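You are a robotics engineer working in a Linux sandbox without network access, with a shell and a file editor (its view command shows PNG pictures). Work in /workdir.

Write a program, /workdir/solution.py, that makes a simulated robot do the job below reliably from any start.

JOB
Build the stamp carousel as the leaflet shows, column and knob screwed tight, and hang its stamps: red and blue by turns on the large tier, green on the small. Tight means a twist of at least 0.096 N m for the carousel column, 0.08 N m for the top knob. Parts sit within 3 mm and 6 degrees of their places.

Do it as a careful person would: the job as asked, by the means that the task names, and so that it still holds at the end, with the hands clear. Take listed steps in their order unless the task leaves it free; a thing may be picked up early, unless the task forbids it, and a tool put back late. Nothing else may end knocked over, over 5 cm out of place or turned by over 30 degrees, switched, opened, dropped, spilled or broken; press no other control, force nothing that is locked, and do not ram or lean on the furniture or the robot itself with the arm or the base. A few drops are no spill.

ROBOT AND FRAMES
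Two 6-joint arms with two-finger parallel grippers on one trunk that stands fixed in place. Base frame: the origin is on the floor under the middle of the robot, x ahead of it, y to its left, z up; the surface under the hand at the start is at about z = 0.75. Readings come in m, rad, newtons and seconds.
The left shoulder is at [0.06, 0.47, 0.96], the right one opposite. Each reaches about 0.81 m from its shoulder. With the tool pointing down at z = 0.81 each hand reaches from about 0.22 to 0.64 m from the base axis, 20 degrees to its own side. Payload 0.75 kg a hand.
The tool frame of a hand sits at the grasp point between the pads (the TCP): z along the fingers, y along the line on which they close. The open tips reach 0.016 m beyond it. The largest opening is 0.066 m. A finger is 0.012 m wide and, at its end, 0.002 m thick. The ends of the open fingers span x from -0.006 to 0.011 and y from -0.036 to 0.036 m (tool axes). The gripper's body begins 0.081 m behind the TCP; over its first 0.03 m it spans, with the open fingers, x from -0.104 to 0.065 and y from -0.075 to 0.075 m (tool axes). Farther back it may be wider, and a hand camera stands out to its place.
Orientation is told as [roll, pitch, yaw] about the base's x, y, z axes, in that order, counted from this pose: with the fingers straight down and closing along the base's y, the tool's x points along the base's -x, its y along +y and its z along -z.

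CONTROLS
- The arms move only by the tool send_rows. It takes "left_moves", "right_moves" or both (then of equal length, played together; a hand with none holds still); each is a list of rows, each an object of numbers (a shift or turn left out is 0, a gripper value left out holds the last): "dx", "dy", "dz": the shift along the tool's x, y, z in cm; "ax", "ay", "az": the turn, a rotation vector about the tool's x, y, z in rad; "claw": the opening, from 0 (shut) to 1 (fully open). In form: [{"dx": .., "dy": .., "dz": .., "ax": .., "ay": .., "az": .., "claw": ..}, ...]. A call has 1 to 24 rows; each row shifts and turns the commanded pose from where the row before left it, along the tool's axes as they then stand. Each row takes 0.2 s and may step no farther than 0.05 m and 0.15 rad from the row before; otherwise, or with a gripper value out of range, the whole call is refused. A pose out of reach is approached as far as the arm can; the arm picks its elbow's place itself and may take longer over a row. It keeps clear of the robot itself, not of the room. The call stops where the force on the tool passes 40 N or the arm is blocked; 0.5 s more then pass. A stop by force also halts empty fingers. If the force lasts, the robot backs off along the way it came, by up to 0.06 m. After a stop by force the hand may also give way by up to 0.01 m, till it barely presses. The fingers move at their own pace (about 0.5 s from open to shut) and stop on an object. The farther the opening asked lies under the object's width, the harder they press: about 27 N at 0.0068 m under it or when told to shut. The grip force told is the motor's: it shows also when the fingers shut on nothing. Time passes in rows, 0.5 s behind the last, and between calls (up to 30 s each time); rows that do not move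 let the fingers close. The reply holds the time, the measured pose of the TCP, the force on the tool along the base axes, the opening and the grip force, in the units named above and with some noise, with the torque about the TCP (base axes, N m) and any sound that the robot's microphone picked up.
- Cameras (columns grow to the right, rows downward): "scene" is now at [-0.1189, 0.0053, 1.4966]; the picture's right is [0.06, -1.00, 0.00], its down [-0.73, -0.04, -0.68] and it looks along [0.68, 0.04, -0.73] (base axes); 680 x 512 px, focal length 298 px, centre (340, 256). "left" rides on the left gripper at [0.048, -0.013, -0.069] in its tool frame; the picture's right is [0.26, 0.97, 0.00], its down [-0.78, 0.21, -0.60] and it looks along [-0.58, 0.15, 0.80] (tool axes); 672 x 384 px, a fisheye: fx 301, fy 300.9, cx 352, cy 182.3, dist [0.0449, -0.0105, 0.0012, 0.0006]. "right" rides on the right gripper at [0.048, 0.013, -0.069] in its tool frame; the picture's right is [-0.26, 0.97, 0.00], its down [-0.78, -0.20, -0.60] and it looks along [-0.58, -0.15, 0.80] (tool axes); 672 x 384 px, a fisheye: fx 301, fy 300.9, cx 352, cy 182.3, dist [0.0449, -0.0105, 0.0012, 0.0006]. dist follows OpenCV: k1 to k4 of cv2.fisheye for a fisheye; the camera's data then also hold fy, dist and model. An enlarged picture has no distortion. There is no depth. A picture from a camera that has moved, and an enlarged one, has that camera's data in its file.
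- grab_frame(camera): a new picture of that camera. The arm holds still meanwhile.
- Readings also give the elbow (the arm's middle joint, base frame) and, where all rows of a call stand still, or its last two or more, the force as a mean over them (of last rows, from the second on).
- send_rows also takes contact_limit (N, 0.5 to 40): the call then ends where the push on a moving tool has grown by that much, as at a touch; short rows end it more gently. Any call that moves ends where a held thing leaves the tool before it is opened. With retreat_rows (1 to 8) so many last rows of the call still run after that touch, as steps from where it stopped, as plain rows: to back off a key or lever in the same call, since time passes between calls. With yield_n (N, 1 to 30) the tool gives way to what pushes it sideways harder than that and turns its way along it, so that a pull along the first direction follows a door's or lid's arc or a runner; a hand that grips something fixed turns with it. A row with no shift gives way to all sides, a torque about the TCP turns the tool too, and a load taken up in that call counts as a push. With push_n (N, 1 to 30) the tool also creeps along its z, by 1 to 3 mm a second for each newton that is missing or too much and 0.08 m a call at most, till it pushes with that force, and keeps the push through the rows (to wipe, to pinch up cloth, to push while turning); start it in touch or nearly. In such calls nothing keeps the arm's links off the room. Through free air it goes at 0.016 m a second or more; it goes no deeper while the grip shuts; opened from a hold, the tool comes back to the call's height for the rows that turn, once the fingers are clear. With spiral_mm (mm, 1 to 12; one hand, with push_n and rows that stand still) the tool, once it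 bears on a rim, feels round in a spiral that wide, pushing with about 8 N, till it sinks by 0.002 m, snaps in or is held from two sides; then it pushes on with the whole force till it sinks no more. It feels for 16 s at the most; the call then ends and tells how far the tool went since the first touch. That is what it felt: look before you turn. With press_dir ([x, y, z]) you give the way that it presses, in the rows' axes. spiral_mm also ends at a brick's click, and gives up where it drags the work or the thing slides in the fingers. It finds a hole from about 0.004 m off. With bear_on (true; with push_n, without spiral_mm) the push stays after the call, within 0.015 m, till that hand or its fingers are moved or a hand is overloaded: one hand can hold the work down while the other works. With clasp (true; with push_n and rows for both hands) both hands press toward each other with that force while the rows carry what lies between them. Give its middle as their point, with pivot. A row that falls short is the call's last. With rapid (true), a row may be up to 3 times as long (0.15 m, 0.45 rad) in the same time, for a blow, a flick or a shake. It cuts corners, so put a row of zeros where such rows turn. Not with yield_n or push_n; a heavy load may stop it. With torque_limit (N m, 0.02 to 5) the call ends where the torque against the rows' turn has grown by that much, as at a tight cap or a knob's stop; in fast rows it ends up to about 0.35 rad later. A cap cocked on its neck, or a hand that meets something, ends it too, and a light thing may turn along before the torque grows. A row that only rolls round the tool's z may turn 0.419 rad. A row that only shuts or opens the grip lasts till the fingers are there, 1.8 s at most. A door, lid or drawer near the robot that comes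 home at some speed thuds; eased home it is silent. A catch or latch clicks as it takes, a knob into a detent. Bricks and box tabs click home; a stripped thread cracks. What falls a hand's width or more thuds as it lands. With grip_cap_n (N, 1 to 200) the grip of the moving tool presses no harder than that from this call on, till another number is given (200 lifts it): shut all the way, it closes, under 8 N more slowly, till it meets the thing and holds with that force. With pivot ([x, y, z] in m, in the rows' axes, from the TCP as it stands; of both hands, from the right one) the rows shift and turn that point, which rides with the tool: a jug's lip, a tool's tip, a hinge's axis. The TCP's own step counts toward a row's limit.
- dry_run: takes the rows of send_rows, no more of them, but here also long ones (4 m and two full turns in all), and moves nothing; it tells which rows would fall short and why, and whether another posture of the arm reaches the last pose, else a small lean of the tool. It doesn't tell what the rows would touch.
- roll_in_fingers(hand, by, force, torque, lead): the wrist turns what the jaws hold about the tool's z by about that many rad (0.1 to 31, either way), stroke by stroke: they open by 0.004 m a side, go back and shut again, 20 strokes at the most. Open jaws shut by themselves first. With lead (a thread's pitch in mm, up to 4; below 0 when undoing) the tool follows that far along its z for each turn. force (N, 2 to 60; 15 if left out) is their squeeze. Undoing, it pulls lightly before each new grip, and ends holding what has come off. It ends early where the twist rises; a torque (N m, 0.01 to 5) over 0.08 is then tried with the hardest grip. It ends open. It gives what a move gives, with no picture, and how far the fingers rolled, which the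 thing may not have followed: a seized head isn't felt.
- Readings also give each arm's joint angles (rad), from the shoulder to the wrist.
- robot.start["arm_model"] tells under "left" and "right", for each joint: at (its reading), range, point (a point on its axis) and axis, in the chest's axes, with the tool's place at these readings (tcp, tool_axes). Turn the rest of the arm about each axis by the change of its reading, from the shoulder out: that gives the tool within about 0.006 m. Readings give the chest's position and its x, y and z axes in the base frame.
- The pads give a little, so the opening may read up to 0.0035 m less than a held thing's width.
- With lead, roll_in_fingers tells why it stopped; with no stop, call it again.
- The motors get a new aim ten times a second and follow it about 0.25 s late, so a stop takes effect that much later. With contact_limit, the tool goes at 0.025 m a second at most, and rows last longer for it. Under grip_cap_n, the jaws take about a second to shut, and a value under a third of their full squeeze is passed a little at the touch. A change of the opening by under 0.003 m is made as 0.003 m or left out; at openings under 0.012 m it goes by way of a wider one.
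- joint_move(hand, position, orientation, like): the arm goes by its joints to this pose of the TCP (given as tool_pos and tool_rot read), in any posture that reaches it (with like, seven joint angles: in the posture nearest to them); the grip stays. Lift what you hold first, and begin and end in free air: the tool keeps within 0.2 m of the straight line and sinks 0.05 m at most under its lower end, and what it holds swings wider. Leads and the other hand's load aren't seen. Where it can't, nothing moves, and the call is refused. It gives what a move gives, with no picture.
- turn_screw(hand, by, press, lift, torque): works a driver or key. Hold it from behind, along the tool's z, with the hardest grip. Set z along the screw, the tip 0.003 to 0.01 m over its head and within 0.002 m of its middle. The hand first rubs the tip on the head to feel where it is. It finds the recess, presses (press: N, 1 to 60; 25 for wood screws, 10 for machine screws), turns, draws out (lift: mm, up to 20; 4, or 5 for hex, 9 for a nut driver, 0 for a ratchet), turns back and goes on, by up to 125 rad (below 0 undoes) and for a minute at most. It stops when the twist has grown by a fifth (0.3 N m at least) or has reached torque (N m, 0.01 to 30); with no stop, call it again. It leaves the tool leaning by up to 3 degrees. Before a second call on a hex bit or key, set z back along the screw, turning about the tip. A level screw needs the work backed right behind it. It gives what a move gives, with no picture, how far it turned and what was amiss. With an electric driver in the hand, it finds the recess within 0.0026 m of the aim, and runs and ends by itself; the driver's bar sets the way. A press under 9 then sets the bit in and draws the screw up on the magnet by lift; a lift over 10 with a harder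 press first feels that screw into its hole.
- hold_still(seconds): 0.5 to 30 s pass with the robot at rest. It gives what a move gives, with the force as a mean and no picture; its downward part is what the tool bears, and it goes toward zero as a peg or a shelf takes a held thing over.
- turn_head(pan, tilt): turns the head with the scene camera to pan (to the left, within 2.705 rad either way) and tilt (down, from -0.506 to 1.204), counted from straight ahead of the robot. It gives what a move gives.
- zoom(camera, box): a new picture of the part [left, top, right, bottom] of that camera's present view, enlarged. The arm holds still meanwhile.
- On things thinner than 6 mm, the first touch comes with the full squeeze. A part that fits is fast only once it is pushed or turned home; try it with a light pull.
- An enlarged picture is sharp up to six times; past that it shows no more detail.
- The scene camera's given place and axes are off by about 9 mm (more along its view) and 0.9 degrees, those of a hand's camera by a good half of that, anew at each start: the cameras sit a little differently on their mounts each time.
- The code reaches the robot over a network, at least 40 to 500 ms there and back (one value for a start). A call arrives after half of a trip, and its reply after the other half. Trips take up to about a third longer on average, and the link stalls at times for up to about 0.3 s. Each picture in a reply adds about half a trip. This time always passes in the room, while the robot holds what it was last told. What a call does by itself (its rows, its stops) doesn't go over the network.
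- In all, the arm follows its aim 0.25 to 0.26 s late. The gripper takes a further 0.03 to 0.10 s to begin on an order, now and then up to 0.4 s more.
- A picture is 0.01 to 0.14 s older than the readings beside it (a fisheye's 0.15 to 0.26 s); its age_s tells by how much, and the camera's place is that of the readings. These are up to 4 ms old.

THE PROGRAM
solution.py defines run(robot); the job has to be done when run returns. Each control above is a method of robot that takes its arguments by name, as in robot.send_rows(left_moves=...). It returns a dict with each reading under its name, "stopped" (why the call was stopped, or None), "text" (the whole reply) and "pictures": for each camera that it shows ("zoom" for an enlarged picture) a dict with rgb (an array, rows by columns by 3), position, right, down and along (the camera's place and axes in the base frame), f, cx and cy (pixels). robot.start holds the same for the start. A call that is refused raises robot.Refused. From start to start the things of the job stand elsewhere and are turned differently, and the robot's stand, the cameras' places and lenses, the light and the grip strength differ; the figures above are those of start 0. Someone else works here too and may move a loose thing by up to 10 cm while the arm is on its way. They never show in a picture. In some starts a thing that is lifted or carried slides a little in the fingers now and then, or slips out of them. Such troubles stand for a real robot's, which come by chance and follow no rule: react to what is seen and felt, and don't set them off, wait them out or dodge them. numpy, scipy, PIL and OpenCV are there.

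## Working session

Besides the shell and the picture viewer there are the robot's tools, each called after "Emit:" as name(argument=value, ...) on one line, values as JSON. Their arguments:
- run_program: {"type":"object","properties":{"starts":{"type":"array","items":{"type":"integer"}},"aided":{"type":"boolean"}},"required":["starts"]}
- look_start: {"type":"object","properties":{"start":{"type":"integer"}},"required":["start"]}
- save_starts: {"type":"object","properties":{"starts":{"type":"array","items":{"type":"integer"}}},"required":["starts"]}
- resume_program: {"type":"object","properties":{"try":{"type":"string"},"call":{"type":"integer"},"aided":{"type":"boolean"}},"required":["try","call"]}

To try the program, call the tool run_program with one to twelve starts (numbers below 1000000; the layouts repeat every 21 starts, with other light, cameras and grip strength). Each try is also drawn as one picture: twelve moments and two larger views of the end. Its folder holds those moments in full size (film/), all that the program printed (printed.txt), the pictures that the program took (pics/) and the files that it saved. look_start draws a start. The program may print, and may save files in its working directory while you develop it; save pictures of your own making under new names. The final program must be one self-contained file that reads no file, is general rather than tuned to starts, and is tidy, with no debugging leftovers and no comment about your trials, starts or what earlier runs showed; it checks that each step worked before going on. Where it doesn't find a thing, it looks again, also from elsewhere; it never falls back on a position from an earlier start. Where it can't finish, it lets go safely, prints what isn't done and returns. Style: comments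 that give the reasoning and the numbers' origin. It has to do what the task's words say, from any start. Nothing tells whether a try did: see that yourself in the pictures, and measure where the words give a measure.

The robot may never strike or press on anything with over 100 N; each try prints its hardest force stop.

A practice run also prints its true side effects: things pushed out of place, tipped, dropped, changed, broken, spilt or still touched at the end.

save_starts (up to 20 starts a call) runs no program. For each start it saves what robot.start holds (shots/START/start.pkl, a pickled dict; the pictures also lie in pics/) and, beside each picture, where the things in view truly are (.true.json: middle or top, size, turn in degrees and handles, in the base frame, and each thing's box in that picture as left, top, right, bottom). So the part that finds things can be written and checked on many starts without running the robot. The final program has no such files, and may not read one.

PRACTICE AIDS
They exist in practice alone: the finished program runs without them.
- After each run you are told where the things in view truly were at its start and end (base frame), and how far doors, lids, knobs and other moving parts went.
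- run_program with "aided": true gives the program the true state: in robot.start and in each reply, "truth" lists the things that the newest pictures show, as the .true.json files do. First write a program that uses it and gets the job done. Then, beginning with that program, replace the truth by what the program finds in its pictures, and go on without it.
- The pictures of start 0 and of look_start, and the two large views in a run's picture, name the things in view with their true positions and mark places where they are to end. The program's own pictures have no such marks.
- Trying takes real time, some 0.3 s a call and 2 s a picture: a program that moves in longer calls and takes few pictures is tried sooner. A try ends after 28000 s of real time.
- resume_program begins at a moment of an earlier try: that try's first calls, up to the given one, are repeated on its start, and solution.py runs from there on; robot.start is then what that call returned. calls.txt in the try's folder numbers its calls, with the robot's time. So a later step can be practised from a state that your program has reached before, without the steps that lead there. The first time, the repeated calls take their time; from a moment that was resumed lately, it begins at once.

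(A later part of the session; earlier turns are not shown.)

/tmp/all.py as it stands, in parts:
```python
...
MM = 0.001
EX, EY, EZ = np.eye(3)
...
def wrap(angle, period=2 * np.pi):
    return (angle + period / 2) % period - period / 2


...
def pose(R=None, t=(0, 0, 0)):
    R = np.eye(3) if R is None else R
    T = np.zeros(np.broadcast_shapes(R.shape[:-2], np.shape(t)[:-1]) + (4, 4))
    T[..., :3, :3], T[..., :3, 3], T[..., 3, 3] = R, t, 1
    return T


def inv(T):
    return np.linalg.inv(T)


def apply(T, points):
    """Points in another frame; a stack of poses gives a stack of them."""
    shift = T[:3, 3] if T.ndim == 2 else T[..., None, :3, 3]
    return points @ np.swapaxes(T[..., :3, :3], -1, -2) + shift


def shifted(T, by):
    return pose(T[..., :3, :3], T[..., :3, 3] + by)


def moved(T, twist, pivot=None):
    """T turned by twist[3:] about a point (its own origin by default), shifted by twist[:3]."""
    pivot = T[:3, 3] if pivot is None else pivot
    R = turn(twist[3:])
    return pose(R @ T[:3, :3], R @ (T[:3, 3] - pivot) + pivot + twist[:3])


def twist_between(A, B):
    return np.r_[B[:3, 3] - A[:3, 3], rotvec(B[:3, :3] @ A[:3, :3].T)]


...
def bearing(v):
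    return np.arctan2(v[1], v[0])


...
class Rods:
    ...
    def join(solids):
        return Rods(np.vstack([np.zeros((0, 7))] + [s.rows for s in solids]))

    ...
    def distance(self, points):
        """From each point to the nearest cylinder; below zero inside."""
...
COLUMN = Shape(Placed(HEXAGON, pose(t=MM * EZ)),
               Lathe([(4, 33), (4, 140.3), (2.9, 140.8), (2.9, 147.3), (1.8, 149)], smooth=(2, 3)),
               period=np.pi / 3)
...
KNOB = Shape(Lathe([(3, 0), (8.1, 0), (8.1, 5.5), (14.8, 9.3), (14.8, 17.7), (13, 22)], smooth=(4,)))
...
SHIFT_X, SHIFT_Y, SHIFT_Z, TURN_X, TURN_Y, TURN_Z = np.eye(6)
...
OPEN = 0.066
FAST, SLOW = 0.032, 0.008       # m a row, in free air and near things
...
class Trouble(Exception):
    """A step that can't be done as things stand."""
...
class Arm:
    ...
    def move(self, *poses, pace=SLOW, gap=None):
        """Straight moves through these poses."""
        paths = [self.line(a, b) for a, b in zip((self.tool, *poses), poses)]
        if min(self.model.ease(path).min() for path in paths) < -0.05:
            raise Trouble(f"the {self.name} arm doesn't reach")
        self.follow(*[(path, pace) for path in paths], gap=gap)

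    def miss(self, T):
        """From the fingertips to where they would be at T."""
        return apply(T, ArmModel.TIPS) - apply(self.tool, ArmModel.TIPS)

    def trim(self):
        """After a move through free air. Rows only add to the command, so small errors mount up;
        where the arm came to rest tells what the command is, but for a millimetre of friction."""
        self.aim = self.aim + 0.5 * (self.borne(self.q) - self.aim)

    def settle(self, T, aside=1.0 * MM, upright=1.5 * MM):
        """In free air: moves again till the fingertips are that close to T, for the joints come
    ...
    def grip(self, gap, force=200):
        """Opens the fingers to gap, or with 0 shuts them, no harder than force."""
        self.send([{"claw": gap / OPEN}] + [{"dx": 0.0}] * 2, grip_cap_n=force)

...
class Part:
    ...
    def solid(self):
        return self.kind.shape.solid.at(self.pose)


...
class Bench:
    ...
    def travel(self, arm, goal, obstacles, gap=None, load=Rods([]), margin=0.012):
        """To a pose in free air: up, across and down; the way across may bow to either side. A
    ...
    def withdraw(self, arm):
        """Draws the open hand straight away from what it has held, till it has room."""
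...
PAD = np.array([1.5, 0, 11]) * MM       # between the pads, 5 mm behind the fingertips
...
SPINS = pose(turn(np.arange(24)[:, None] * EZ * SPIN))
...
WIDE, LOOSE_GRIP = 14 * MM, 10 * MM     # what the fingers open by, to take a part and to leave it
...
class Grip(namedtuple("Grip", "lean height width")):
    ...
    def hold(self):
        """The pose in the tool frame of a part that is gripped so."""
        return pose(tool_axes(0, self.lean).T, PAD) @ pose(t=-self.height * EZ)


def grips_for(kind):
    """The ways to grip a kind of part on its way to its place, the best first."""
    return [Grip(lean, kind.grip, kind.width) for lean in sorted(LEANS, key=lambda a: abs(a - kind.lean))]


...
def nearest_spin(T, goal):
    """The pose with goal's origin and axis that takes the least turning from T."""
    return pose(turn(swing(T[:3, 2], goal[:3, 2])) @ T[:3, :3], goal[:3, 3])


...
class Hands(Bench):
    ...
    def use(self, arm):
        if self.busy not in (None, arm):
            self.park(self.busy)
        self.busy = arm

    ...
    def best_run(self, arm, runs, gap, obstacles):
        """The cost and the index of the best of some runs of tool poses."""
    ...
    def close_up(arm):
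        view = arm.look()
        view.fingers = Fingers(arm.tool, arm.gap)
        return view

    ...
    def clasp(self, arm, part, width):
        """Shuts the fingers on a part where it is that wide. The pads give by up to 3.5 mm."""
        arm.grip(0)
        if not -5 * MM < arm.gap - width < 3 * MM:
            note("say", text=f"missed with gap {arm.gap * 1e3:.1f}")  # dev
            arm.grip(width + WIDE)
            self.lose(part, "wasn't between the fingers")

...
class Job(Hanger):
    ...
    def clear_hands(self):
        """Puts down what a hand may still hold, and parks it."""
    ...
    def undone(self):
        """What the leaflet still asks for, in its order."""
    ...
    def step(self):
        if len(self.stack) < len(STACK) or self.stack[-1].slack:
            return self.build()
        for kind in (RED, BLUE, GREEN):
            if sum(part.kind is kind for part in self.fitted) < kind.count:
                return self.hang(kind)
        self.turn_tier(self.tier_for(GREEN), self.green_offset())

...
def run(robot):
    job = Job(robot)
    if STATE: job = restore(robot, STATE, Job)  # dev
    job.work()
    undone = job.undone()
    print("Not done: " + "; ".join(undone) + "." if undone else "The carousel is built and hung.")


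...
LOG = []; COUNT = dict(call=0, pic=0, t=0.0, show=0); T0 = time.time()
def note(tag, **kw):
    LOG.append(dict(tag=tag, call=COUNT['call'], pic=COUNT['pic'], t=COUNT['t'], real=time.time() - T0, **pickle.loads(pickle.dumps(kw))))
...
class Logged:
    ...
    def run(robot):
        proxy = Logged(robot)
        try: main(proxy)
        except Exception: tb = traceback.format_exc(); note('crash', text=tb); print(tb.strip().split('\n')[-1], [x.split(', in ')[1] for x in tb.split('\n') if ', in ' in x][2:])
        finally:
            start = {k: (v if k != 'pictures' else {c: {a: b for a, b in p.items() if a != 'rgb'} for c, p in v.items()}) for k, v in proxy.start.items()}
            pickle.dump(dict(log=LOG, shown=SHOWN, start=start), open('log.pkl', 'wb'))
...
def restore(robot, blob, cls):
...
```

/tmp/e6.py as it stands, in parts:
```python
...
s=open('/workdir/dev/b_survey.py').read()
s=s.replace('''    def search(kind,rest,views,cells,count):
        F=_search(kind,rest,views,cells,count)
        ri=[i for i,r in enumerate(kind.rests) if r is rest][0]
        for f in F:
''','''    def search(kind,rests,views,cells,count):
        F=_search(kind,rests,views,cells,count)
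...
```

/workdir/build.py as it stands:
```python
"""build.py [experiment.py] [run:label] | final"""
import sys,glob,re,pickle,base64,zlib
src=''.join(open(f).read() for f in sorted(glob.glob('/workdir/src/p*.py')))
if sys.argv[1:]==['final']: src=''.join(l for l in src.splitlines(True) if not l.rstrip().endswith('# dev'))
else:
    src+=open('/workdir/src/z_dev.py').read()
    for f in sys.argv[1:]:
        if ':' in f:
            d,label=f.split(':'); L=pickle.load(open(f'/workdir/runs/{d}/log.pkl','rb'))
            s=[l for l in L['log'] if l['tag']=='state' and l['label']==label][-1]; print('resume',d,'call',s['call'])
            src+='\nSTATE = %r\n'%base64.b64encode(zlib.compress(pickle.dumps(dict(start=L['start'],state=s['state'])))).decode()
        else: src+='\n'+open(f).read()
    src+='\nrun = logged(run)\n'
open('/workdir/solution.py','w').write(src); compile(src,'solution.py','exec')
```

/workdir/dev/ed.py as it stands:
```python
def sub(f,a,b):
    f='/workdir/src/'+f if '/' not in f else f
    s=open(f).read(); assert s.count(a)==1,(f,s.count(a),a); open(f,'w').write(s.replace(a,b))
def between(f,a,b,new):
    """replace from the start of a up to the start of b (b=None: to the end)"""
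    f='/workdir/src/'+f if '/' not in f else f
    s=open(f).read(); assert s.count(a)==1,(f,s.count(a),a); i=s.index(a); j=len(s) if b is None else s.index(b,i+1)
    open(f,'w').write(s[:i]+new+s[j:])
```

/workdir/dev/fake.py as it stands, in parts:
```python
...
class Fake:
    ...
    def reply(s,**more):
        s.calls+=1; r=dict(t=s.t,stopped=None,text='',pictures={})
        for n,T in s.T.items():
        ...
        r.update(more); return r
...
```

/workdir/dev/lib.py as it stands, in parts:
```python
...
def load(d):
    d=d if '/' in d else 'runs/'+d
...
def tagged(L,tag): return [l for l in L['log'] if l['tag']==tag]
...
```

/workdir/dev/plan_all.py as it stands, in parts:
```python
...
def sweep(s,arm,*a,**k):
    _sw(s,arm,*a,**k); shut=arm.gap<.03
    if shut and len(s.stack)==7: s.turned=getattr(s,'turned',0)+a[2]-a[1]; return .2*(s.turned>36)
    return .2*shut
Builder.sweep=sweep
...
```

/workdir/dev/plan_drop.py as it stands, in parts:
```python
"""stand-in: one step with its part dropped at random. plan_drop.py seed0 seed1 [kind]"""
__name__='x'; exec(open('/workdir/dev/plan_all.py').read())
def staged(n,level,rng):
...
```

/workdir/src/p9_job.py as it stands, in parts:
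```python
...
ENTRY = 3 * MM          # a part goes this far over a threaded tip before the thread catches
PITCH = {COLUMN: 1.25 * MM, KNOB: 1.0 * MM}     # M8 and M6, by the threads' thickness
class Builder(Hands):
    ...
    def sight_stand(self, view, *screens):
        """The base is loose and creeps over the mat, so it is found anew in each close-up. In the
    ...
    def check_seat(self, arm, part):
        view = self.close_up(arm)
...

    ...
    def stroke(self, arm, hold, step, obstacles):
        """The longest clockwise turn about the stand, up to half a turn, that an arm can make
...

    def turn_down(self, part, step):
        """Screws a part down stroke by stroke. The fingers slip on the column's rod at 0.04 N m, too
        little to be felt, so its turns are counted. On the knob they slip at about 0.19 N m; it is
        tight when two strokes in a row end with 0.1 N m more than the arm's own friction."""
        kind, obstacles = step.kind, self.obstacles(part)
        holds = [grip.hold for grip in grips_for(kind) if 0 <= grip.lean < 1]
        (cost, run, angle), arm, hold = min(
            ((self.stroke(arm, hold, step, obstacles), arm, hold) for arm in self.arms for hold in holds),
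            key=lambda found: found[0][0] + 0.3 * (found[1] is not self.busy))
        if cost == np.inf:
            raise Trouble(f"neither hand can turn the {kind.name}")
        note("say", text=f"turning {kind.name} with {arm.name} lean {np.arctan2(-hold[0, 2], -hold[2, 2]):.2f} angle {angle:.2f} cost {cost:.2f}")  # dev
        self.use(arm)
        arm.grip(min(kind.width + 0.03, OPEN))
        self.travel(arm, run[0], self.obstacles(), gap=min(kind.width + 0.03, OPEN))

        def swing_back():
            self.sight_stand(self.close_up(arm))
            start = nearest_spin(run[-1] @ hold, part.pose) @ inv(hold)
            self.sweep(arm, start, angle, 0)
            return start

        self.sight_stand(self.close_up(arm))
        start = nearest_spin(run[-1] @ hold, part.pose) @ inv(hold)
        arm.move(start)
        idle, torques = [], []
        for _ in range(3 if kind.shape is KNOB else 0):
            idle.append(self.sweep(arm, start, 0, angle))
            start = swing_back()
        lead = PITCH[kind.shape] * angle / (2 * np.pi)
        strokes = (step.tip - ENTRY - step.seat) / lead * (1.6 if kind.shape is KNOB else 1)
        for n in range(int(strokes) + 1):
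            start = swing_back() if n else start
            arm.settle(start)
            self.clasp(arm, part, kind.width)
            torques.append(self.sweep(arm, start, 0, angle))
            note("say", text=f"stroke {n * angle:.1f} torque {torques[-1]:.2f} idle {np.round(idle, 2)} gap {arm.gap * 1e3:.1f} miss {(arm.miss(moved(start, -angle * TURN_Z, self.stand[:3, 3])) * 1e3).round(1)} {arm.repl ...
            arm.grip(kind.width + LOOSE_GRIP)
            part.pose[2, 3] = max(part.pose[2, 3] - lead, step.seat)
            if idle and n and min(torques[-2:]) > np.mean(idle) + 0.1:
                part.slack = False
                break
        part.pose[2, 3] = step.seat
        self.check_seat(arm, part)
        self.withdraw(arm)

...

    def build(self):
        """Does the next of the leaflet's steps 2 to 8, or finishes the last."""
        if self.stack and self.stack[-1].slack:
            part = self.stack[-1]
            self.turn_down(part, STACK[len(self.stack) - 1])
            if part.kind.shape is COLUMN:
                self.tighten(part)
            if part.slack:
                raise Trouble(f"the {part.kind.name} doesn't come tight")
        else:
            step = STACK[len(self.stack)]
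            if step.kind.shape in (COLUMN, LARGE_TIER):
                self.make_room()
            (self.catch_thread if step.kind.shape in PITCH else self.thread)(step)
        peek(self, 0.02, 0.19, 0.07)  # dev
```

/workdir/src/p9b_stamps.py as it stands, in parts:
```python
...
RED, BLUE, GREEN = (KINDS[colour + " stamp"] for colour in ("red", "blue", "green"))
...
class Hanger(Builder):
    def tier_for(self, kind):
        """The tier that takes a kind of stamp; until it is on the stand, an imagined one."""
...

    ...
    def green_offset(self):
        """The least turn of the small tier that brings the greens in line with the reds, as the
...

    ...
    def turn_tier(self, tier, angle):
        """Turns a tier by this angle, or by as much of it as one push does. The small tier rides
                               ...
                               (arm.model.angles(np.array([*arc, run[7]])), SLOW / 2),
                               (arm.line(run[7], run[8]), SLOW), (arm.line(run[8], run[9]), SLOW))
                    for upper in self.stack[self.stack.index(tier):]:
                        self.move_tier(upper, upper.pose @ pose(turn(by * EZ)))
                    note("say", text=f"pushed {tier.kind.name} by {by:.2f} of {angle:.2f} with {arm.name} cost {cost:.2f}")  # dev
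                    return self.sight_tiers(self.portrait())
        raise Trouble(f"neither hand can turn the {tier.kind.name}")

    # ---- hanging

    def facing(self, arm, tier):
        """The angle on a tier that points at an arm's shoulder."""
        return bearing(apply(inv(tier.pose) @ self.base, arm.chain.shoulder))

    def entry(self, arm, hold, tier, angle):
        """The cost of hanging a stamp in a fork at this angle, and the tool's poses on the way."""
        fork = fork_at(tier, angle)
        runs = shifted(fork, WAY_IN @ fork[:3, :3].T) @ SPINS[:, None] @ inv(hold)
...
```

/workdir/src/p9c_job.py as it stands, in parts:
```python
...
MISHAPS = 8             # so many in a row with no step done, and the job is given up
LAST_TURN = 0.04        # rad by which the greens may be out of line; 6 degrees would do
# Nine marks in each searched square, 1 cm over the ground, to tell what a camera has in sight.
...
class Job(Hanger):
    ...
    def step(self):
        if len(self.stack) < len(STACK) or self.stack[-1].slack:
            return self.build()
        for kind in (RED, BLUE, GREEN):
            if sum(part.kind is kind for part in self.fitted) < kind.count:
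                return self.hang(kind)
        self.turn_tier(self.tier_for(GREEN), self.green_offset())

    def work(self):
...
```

```bash
cd /workdir && cat > /tmp/e4.py <<'E'
exec(open('/workdir/dev/ed.py').read())
between('p9_job.py','    def turn_down(self, part, step):','    def build(self):','''    def turn_down(self, part, step):
        """Screws a part down stroke by stroke. The fingers slip on the column's rod at 0.04 N m, too
        little to be felt, so its turns are counted. On the knob they slip at about 0.15 N m, and a long
        slip would drag the base. So each 0.4 rad the twist is read, and over 0.09 N m more than the arm's
        own friction ends the stroke. A reading is off by 0.03 N m; five of six tell that it is tight."""
        kind, obstacles = step.kind, self.obstacles(part)
        holds = [grip.hold for grip in grips_for(kind) if 0 <= grip.lean < 1]
        (cost, run, angle), arm, hold = min(
            ((self.stroke(arm, hold, step, obstacles), arm, hold) for arm in self.arms for hold in holds),
            key=lambda found: found[0][0] + 0.3 * (found[1] is not self.busy))
        if cost == np.inf:
            raise Trouble(f"neither hand can turn the {kind.name}")
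        note("say", text=f"turning {kind.name} with {arm.name} lean {np.arctan2(-hold[0, 2], -hold[2, 2]):.2f} angle {angle:.2f} cost {cost:.2f}")  # dev
        self.use(arm)
        arm.grip(min(kind.width + 0.03, OPEN))
        self.travel(arm, run[0], self.obstacles(), gap=min(kind.width + 0.03, OPEN))

        def set_on(turned):
            """Swings the open hand back by the angle turned, to where a stroke begins."""
            self.sight_stand(self.close_up(arm))
            start = nearest_spin(run[-1] @ hold, part.pose) @ inv(hold)
            self.sweep(arm, start, turned, 0) if turned else arm.move(start)
            arm.settle(start)
            return start

        felt = kind.shape is KNOB
        ticks = np.linspace(0, angle, round(angle / 0.4) + 1 if felt else 2)
        start, idle, twists = set_on(0), np.zeros(len(ticks) - 1), []
        for _ in range(2 * felt):
            idle += [self.sweep(arm, start, a, b) / 2 for a, b in zip(ticks, ticks[1:])]
            start = set_on(angle)
        lead = PITCH[kind.shape] * ticks[1] / (2 * np.pi)
        most = (step.tip - ENTRY - step.seat) / lead * (1.6 if felt else 1)
        while True:
            self.clasp(arm, part, kind.width)
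            for a, b, friction in zip(ticks, ticks[1:], idle):
                twists.append(self.sweep(arm, start, a, b) - friction)
                part.pose[2, 3] = max(part.pose[2, 3] - lead, step.seat)
                if felt and twists[-1] > 0.09:
                    break
            note("say", text=f"stroke {len(twists) * ticks[1]:.1f} twists {np.round(twists[-round(b / ticks[1]):], 2)} idle {np.round(idle, 2) if len(twists) <= len(ticks) else ''} gap {arm.gap * 1e3:.1f} miss {(arm.miss(moved(start, -b * TURN_Z, self.stand[:3, 3])) * 1e3).round(1)} {arm.reply['text'].split('heard')[1:]}")  # dev
            arm.grip(kind.width + LOOSE_GRIP)
            if len(twists) > most or felt and np.sum(np.array(twists[-6:]) > 0.09) >= 5:
                break
            start = set_on(b)
        if felt and np.mean(twists[-6:]) > 0.08:
            part.slack = False
        part.pose[2, 3] = step.seat
        self.check_seat(arm, part)
        self.withdraw(arm)

    def tighten(self, column):
        """Tightens the column by its hexagon, the tool leaning so far that the hand stays clear of
        the rod. As it seats, the twist grows to some 0.15 N m, and then steeply; it goes by small turns
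        till 0.28 N m more than the arm's own friction is read, which is off by 0.06 N m at the most.
        If the base turns on the mat before that, a whole radian against over 0.13 N m will do."""
        ticks, gap, twists = np.arange(16) * 0.04, 0.038, []
        for _ in range(8):
            grips = [column.pose @ spin @ inv(Grip(lean, 22 * MM, 23 * MM).hold)
                     for spin in SPINS[2::4] for lean in (0.74, 0.88)]
            runs = np.array([[T @ pose(t=-0.04 * EZ)]
                             + [moved(T, -angle * TURN_Z, self.stand[:3, 3]) for angle in ticks[::5]]
                             for T in grips])
            for arm in sorted(self.arms, key=lambda arm: arm is not self.busy):
                cost, k = self.best_run(arm, runs, gap, self.obstacles())
                if cost < np.inf:
                    break
            else:
                raise Trouble("neither hand gets at the column's hexagon")
            self.use(arm)
            self.travel(arm, runs[k, 0], self.obstacles(), gap=gap)
            before = column.pose
            self.check_seat(arm, column)
            turned = wrap(bearing(column.pose[:3, 0]) - bearing(before[:3, 0]), COLUMN.period)
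            start = moved(runs[k, 1], np.r_[(column.pose - before)[:3, 3], turned * EZ], before[:3, 3])
            arm.move(start)
            arm.trim()
            idle = [self.sweep(arm, start, a, b, SLOW) for a, b in zip(ticks[::3], ticks[3::3])]
            self.sweep(arm, start, ticks[-1], 0)
            arm.settle(start)
            self.clasp(arm, column, 23 * MM)
            for a, b in zip(ticks, ticks[1:]):
                twists.append(self.sweep(arm, start, a, b, SLOW) - np.median(idle))
                if twists[-1] > 0.28 or np.sum(np.array(twists) > 0.13) * ticks[1] > 1:
                    column.slack = False
                    break
            note("say", text=f"hex gap {arm.gap * 1e3:.1f} idle {np.round(idle, 2)} twists {np.round(twists, 2)}")  # dev
            arm.grip(gap)
            arm.move(arm.tool @ pose(t=-0.04 * EZ))
            self.check_seat(arm, column)
            if not column.slack:
                return

''')
sub('/workdir/dev/plan_all.py','return .2*shut','return .3*shut')
E
python3 /tmp/e4.py
python3 - <<'E'
exec(open('/workdir/dev/lib.py').read())
# how far pushes really turned the tiers
for d in sorted(glob.glob('runs/019_*')):
    L=load(d); out=[]
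    for i,l in enumerate(L['log']):
        if l['tag']=='say' and l['text'].startswith('pushed'):
            w=l['text'].split(); name=w[1]+' tier'; by=float(w[4])
            r=[x for x in L['log'][i:i+14] if x['tag']=='resting' and x['name']==name][:1]
            if r: out.append(f"{w[1][0]}{w[8][0]}{by:+.2f}({twist_between(r[0]['was'],r[0]['now'])[5]*np.sign(by):+.2f})")
    print(d[9:],' '.join(out))
E
```

```text
start0 lr-1.42(-0.00) ll-1.58(-0.02) ll-1.58(+0.01) ll-2.34(+0.00) ll-1.55(+0.02) sl-1.20(+0.03) sl-1.32(+0.03) sr+0.78(-0.00)
start10 ll-1.36(-0.01) ll+1.33(-0.03) ll-2.40(-0.00) lr-1.20(-0.02) ll-1.60(+0.05) ll-1.46(+0.01) sl+2.11(-0.03) sl-2.40(-0.02) sr+0.26(+0.02)
start12 lr+1.56(-0.01) lr+1.59(-0.02) lr+1.60(-0.00) ll-2.35(+0.02) lr-1.55(-0.02)
start13 lr-1.19(-0.02) ll+1.38(+0.02) ll-2.40(-0.01) lr-1.46(+0.02) ll-1.54(+0.02) sr+2.34(+0.01) sr+1.47(-0.01) sr-0.71(+0.02)
start14 ll+1.27(-0.01) ll+1.41(-0.01) ll-0.59(-0.02) ll+1.57(+0.01) ll+1.58(+0.02) ll+1.54(-0.02) sl+2.04(-0.01) sl-0.62(-0.07) sl-0.08(-0.07) sl-0.07(-0.06) sl-0.06(-0.06) sl-0.06(-0.06) sl-0.06(-0.04)
start16 ll+1.42(-0.01) ll-1.27(-0.01) lr-1.57(-0.04) ll+2.29(-0.02) lr+1.56(-0.01) sl-2.40(-0.01) sr+0.50(-0.01)
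start19 lr-1.38(-0.02) lr-1.60(-0.02) lr-1.61(-0.02) ll+2.35(+0.03) lr+1.50(+0.03) sr+1.11(+0.01) sr+1.57(+0.01) sr+1.51(+0.01) sr-0.74(-0.05) sr-0.06(-0.03)
start2 ll+1.50(+0.00) ll+1.56(-0.01) ll+2.32(+0.03) ll-2.40(-0.03) ll-0.63(-0.00) sl-1.29(-0.02) sl-1.59(+0.01) sr-0.58(-0.05) sr-0.08(-0.04) sr-0.04(-0.04)
start3 lr+1.51(-0.02) lr+1.60(-0.03) lr+1.61(-0.04) ll-2.29(-0.05) lr-1.62(-0.05) sr+1.21(-0.07) sr+1.70(-0.06) sr+1.66(-0.09) sr-0.55(-0.04) sr-0.06(-0.02)
start4 lr-1.38(-0.04) ll-1.62(+0.04) lr-1.51(-0.03) ll+2.26(-0.03) lr+1.61(-0.02) ll-1.87(-0.01) sl+1.11(+0.06) sr+1.19(+0.01) sl+0.50(+0.02)
start6 lr-1.23(-0.01) lr+1.30(-0.02) ll-2.40(-0.02) lr-1.27(+0.02) lr-1.55(-0.01) lr-1.59(-0.02) sr-2.29(-0.00) sr-1.55(-0.00) sr+0.66(-0.02)
start9 
```

```bash
cd /workdir && cat > /tmp/e5.py <<'E'
exec(open('/workdir/dev/ed.py').read())
sub('p9b_stamps.py','''    # ---- hanging
''','''    def line_up_greens(self):
        """Turns the small tier till the greens are in line with the reds to 0.035 rad, which is what
        a picture tells. A push may fall short by 0.09 rad, so the next adds what the last lacked."""
        extra = 0
        for _ in range(4):
            asked = self.green_offset()
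            if abs(asked) < 0.035:
                return
            self.turn_tier(self.tier_for(GREEN), asked + extra)
            left = self.green_offset()
            extra = np.clip(extra + left, -0.09, 0.09) if left * asked > 0 else 0

    # ---- hanging
''')
sub('p9c_job.py','''        self.turn_tier(self.tier_for(GREEN), self.green_offset())
''','''        self.line_up_greens()
''')
sub('p9c_job.py','LAST_TURN = 0.04        # rad by which the greens may be out of line; 6 degrees would do','LAST_TURN = 0.065       # rad that the greens may be out of line: 6 degrees, less a picture\'s error')
E
python3 /tmp/e5.py; (timeout 500 python3 dev/plan_all.py 9 12 > /tmp/p1.txt 2>&1 &); timeout 500 python3 dev/plan_all.py 0 14 2>&1; sleep 10; cat /tmp/p1.txt
```

```text
0 1676s 625 calls cpu 124:  [relocating knob to [-95. 130.  11.] tilt 1.0 with left lean 0.35 at 15 cost 1.9 later 2.0] col:l-0(1.7) 67s, [turning column with left lean -0.00 angle 3.14 cost 1.24] 196s, bus:l20(2.3) 37s, lar:l30(1.9) 38s, sle:l10(1.1) 41s, sma:l-0(0.9) 35s, bus:l10(1.4) 37s, kno:l-10(1.7) 35s, [turning knob with left lean -0.00 angle 3.14 cost 1.24] 394s, red:r30(1.2) 39s, red:r30(1.2) pl 85s, red:r30(1.2) pl 84s, red:r30(1.3) pl 86s, blu:r30(1.2) pr 43s, blu:r30(1.2) pl 84s, blu:r30(1.2) pl 85s, blu:r30(1.2) pl 83s, gre:l20(1.1) 42s, gre:l30(1.1) 29s, gre:r36(1.2) 36s, gre:r50(1.5) pl 81s, pr 16s
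14 1720s 638 calls cpu 150:  [relocating knob to [ 85. 210.  11.] tilt 1.0 with left lean 0.17 at 15 cost 1.5 later 1.9] [relocating bush to [-95. 130.   5.] tilt 1.0 with left lean -0.35 at 8 cost 1.8 later 1.3] col:l-0(1.7) 92s, [turning column with left lean -0.00 angle 3.14 cost 1.23] 196s, bus:l20(2.4) 48s, lar:l30(1.9) 42s, sle:l-0(1.1) 41s, sma:l-0(0.9) 35s, bus:l-0(1.2) 34s, kno:l-0(1.7) 37s, [turning knob with left lean -0.00 angle 3.14 cost 1.23] 394s, red:r36(1.3) 37s, red:r36(1.3) pl 87s, red:r36(1.3) pl 86s, red:r36(1.4) pl 86s, blu:r36(1.3) pr 42s, blu:r36(1.3) pl 86s, blu:r36(1.3) pl 87s, blu:r36(1.3) pl 87s, gre:l20(1.2) 43s, gre:l10(1.3) 27s, gre:l20(1.4) pl 53s, gre:r42(1.4) pl 65s, pr 10s
9 1636s 629 calls cpu 111:  [relocating knob to [ 85. 210.  11.] tilt 1.0 with left lean 0.63 at 15 cost 4.2 later 2.5] col:l-0(1.8) 64s, [turning column with left lean -0.00 angle 3.14 cost 1.36] 201s, bus:l20(2.3) 42s, lar:l30(1.9) 38s, sle:l10(1.2) 39s, sma:l10(1.0) 35s, bus:l-0(1.3) 35s, kno:l-0(2.1) 37s, [turning knob with left lean 0.52 angle 2.62 cost 1.51] 411s, red:r20(1.2) 37s, red:r20(1.3) pr 62s, red:l30(1.4) pr 73s, red:r50(1.5) pl [relocating green stamp to [  85. -290.   33.] tilt 1.0 with right lean 0.35 at 56 cost 1.2 later 1.2] 85s, red:r50(1.5) 38s, blu:r20(1.2) 26s, blu:r30(1.3) pr 61s, blu:r20(1.3) pl 84s, blu:r20(1.3) pl 84s, gre:r20(1.1) 25s, gre:r30(1.1) 29s, gre:r30(1.2) pr 58s, gre:r30(1.2) pr 52s, pr 15s
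```

```bash
cd /workdir && cat /tmp/p1.txt | tail -1 | cut -c1-400; cat > dev/plan_from.py <<'E'
"""stand-in from a run's checkpoint: plan_from.py RUN label [steps]"""
import sys; _a=sys.argv; __name__='x'; exec(open('/workdir/dev/plan_all.py').read())
L=load(_a[1]); s=[s for s in tagged(L,'state') if s['label']==_a[2]][-1]['state']
F=Fake(L['start'],[a['reply'] for a in s['arms']]); b=restore(F,copy.deepcopy(dict(start=L['start'],state=s)),Job)
for a in b.arms: a.aim=a.q
def width(name):
    a=[a for a in b.arms if a.name==name][0]; p=apply(a.tool,PAD)
    return min([(q.solid.distance(p),q.kind.width) for q in b.loose+b.fitted if q.solid.distance(p)<.003],default=(0,0))[1]
F.width=width
for n in range(int(_a[3]) if len(_a)>3 else 1):
    LOG.clear(); t0=time.time(); before=list(b.loose)
    try: b.step(); res='ok'
    except Trouble as e:
        res=f'TROUBLE {e}'
        for p in before:
            if hasattr(p,'pushed'): p.pose=shifted(p.pose,p.pushed); del p.pushed; b.loose.append(p)
        b.clear_hands()
    print([l['text'] for l in LOG if l['tag']=='say' and l['text'].startswith(('reloc','nudg'))],[(l['name'],round(l['cost'],1)) for l in LOG if l['tag']=='plan'],res,f'cpu {time.time()-t0:.0f}',flush=True)
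    if not b.undone(): break
E
(python3 dev/plan_from.py 019_start12 stock677 6 > /tmp/p1.txt 2>&1 &) ; python3 dev/plan_from.py 019_start9 stock49 8; python3 dev/plan_from.py 019_start9 step6 3; cat /tmp/p1.txt
```

```text
12 1526s 597 calls cpu 179:  [relocating knob to [ 85. 210.  11.] tilt 1.0 with left lean -0.35 at 15 cost 2.1 later 1.9] [relocating bush to [-95. 130.   5.] tilt 1.0 with left lean 0.00 at 8 cost 1.4 later 1.3] col:l-0(1.7) 95s, [turning column with left lean -0.00 angle 3.14 cost 1.24] 196s, bus:l20(2.4) 37s, lar:l30(2.0) 38s, sle:l-0(1.0) 39s, sma:l-0(0.9) 35s, bus:l-0(1.2) 34s, kno:l-0(1.7) 3
['relocating green stamp to [ 105. -250.   33.] tilt 1.0 with right lean 0.35 at 56 cost 1.1 later 1.2', 'relocating knob to [ 85. 210.  11.] tilt 1.0 with left lean 0.73 at 15 cost 4.2 later 2.7'] [('column', np.float64(1.8))] ok cpu 35
[] [] ok cpu 3
[] [('bush', np.float64(2.2))] ok cpu 3
[] [('large tier', np.float64(1.8))] ok cpu 21
[] [('sleeve', np.float64(1.2))] ok cpu 1
[] [('small tier', np.float64(1.0))] ok cpu 1
[] [('bush', np.float64(1.3))] ok cpu 3
[] [('knob', np.float64(2.3))] ok cpu 1
[] [('knob', inf)] TROUBLE the knob can't be got at cpu 12
[] [] TROUBLE no knob is to be found cpu 0
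[] [] TROUBLE no knob is to be found cpu 0
['nudging blue stamp [-10. -49.   0.] left side 3 slant 0.5 tool z [ 0.1  0.4 -0.9] worth 28'] [('blue stamp', inf)] TROUBLE the blue stamp had to be pushed out cpu 18
['relocating blue stamp to [ -15. -310.   12.] tilt -0.0 with right lean 1.57 at 33 cost 4.8 later 2.0'] [('blue stamp', inf), ('blue stamp', np.float64(1.5))] ok cpu 21
[] [('green stamp', np.float64(1.1))] ok cpu 5
[] [('green stamp', np.float64(1.2))] ok cpu 4
[] [('green stamp', np.float64(1.2))] ok cpu 8
['nudging green stamp [-68. -43.   0.] right side 13 slant 0.0 tool z [-0.4  0.6 -0.7] worth 85'] [('green stamp', inf)] TROUBLE the green stamp had to be pushed out cpu 10
```

```bash
cd /workdir && python3 build.py
```

```text
(no output)
```

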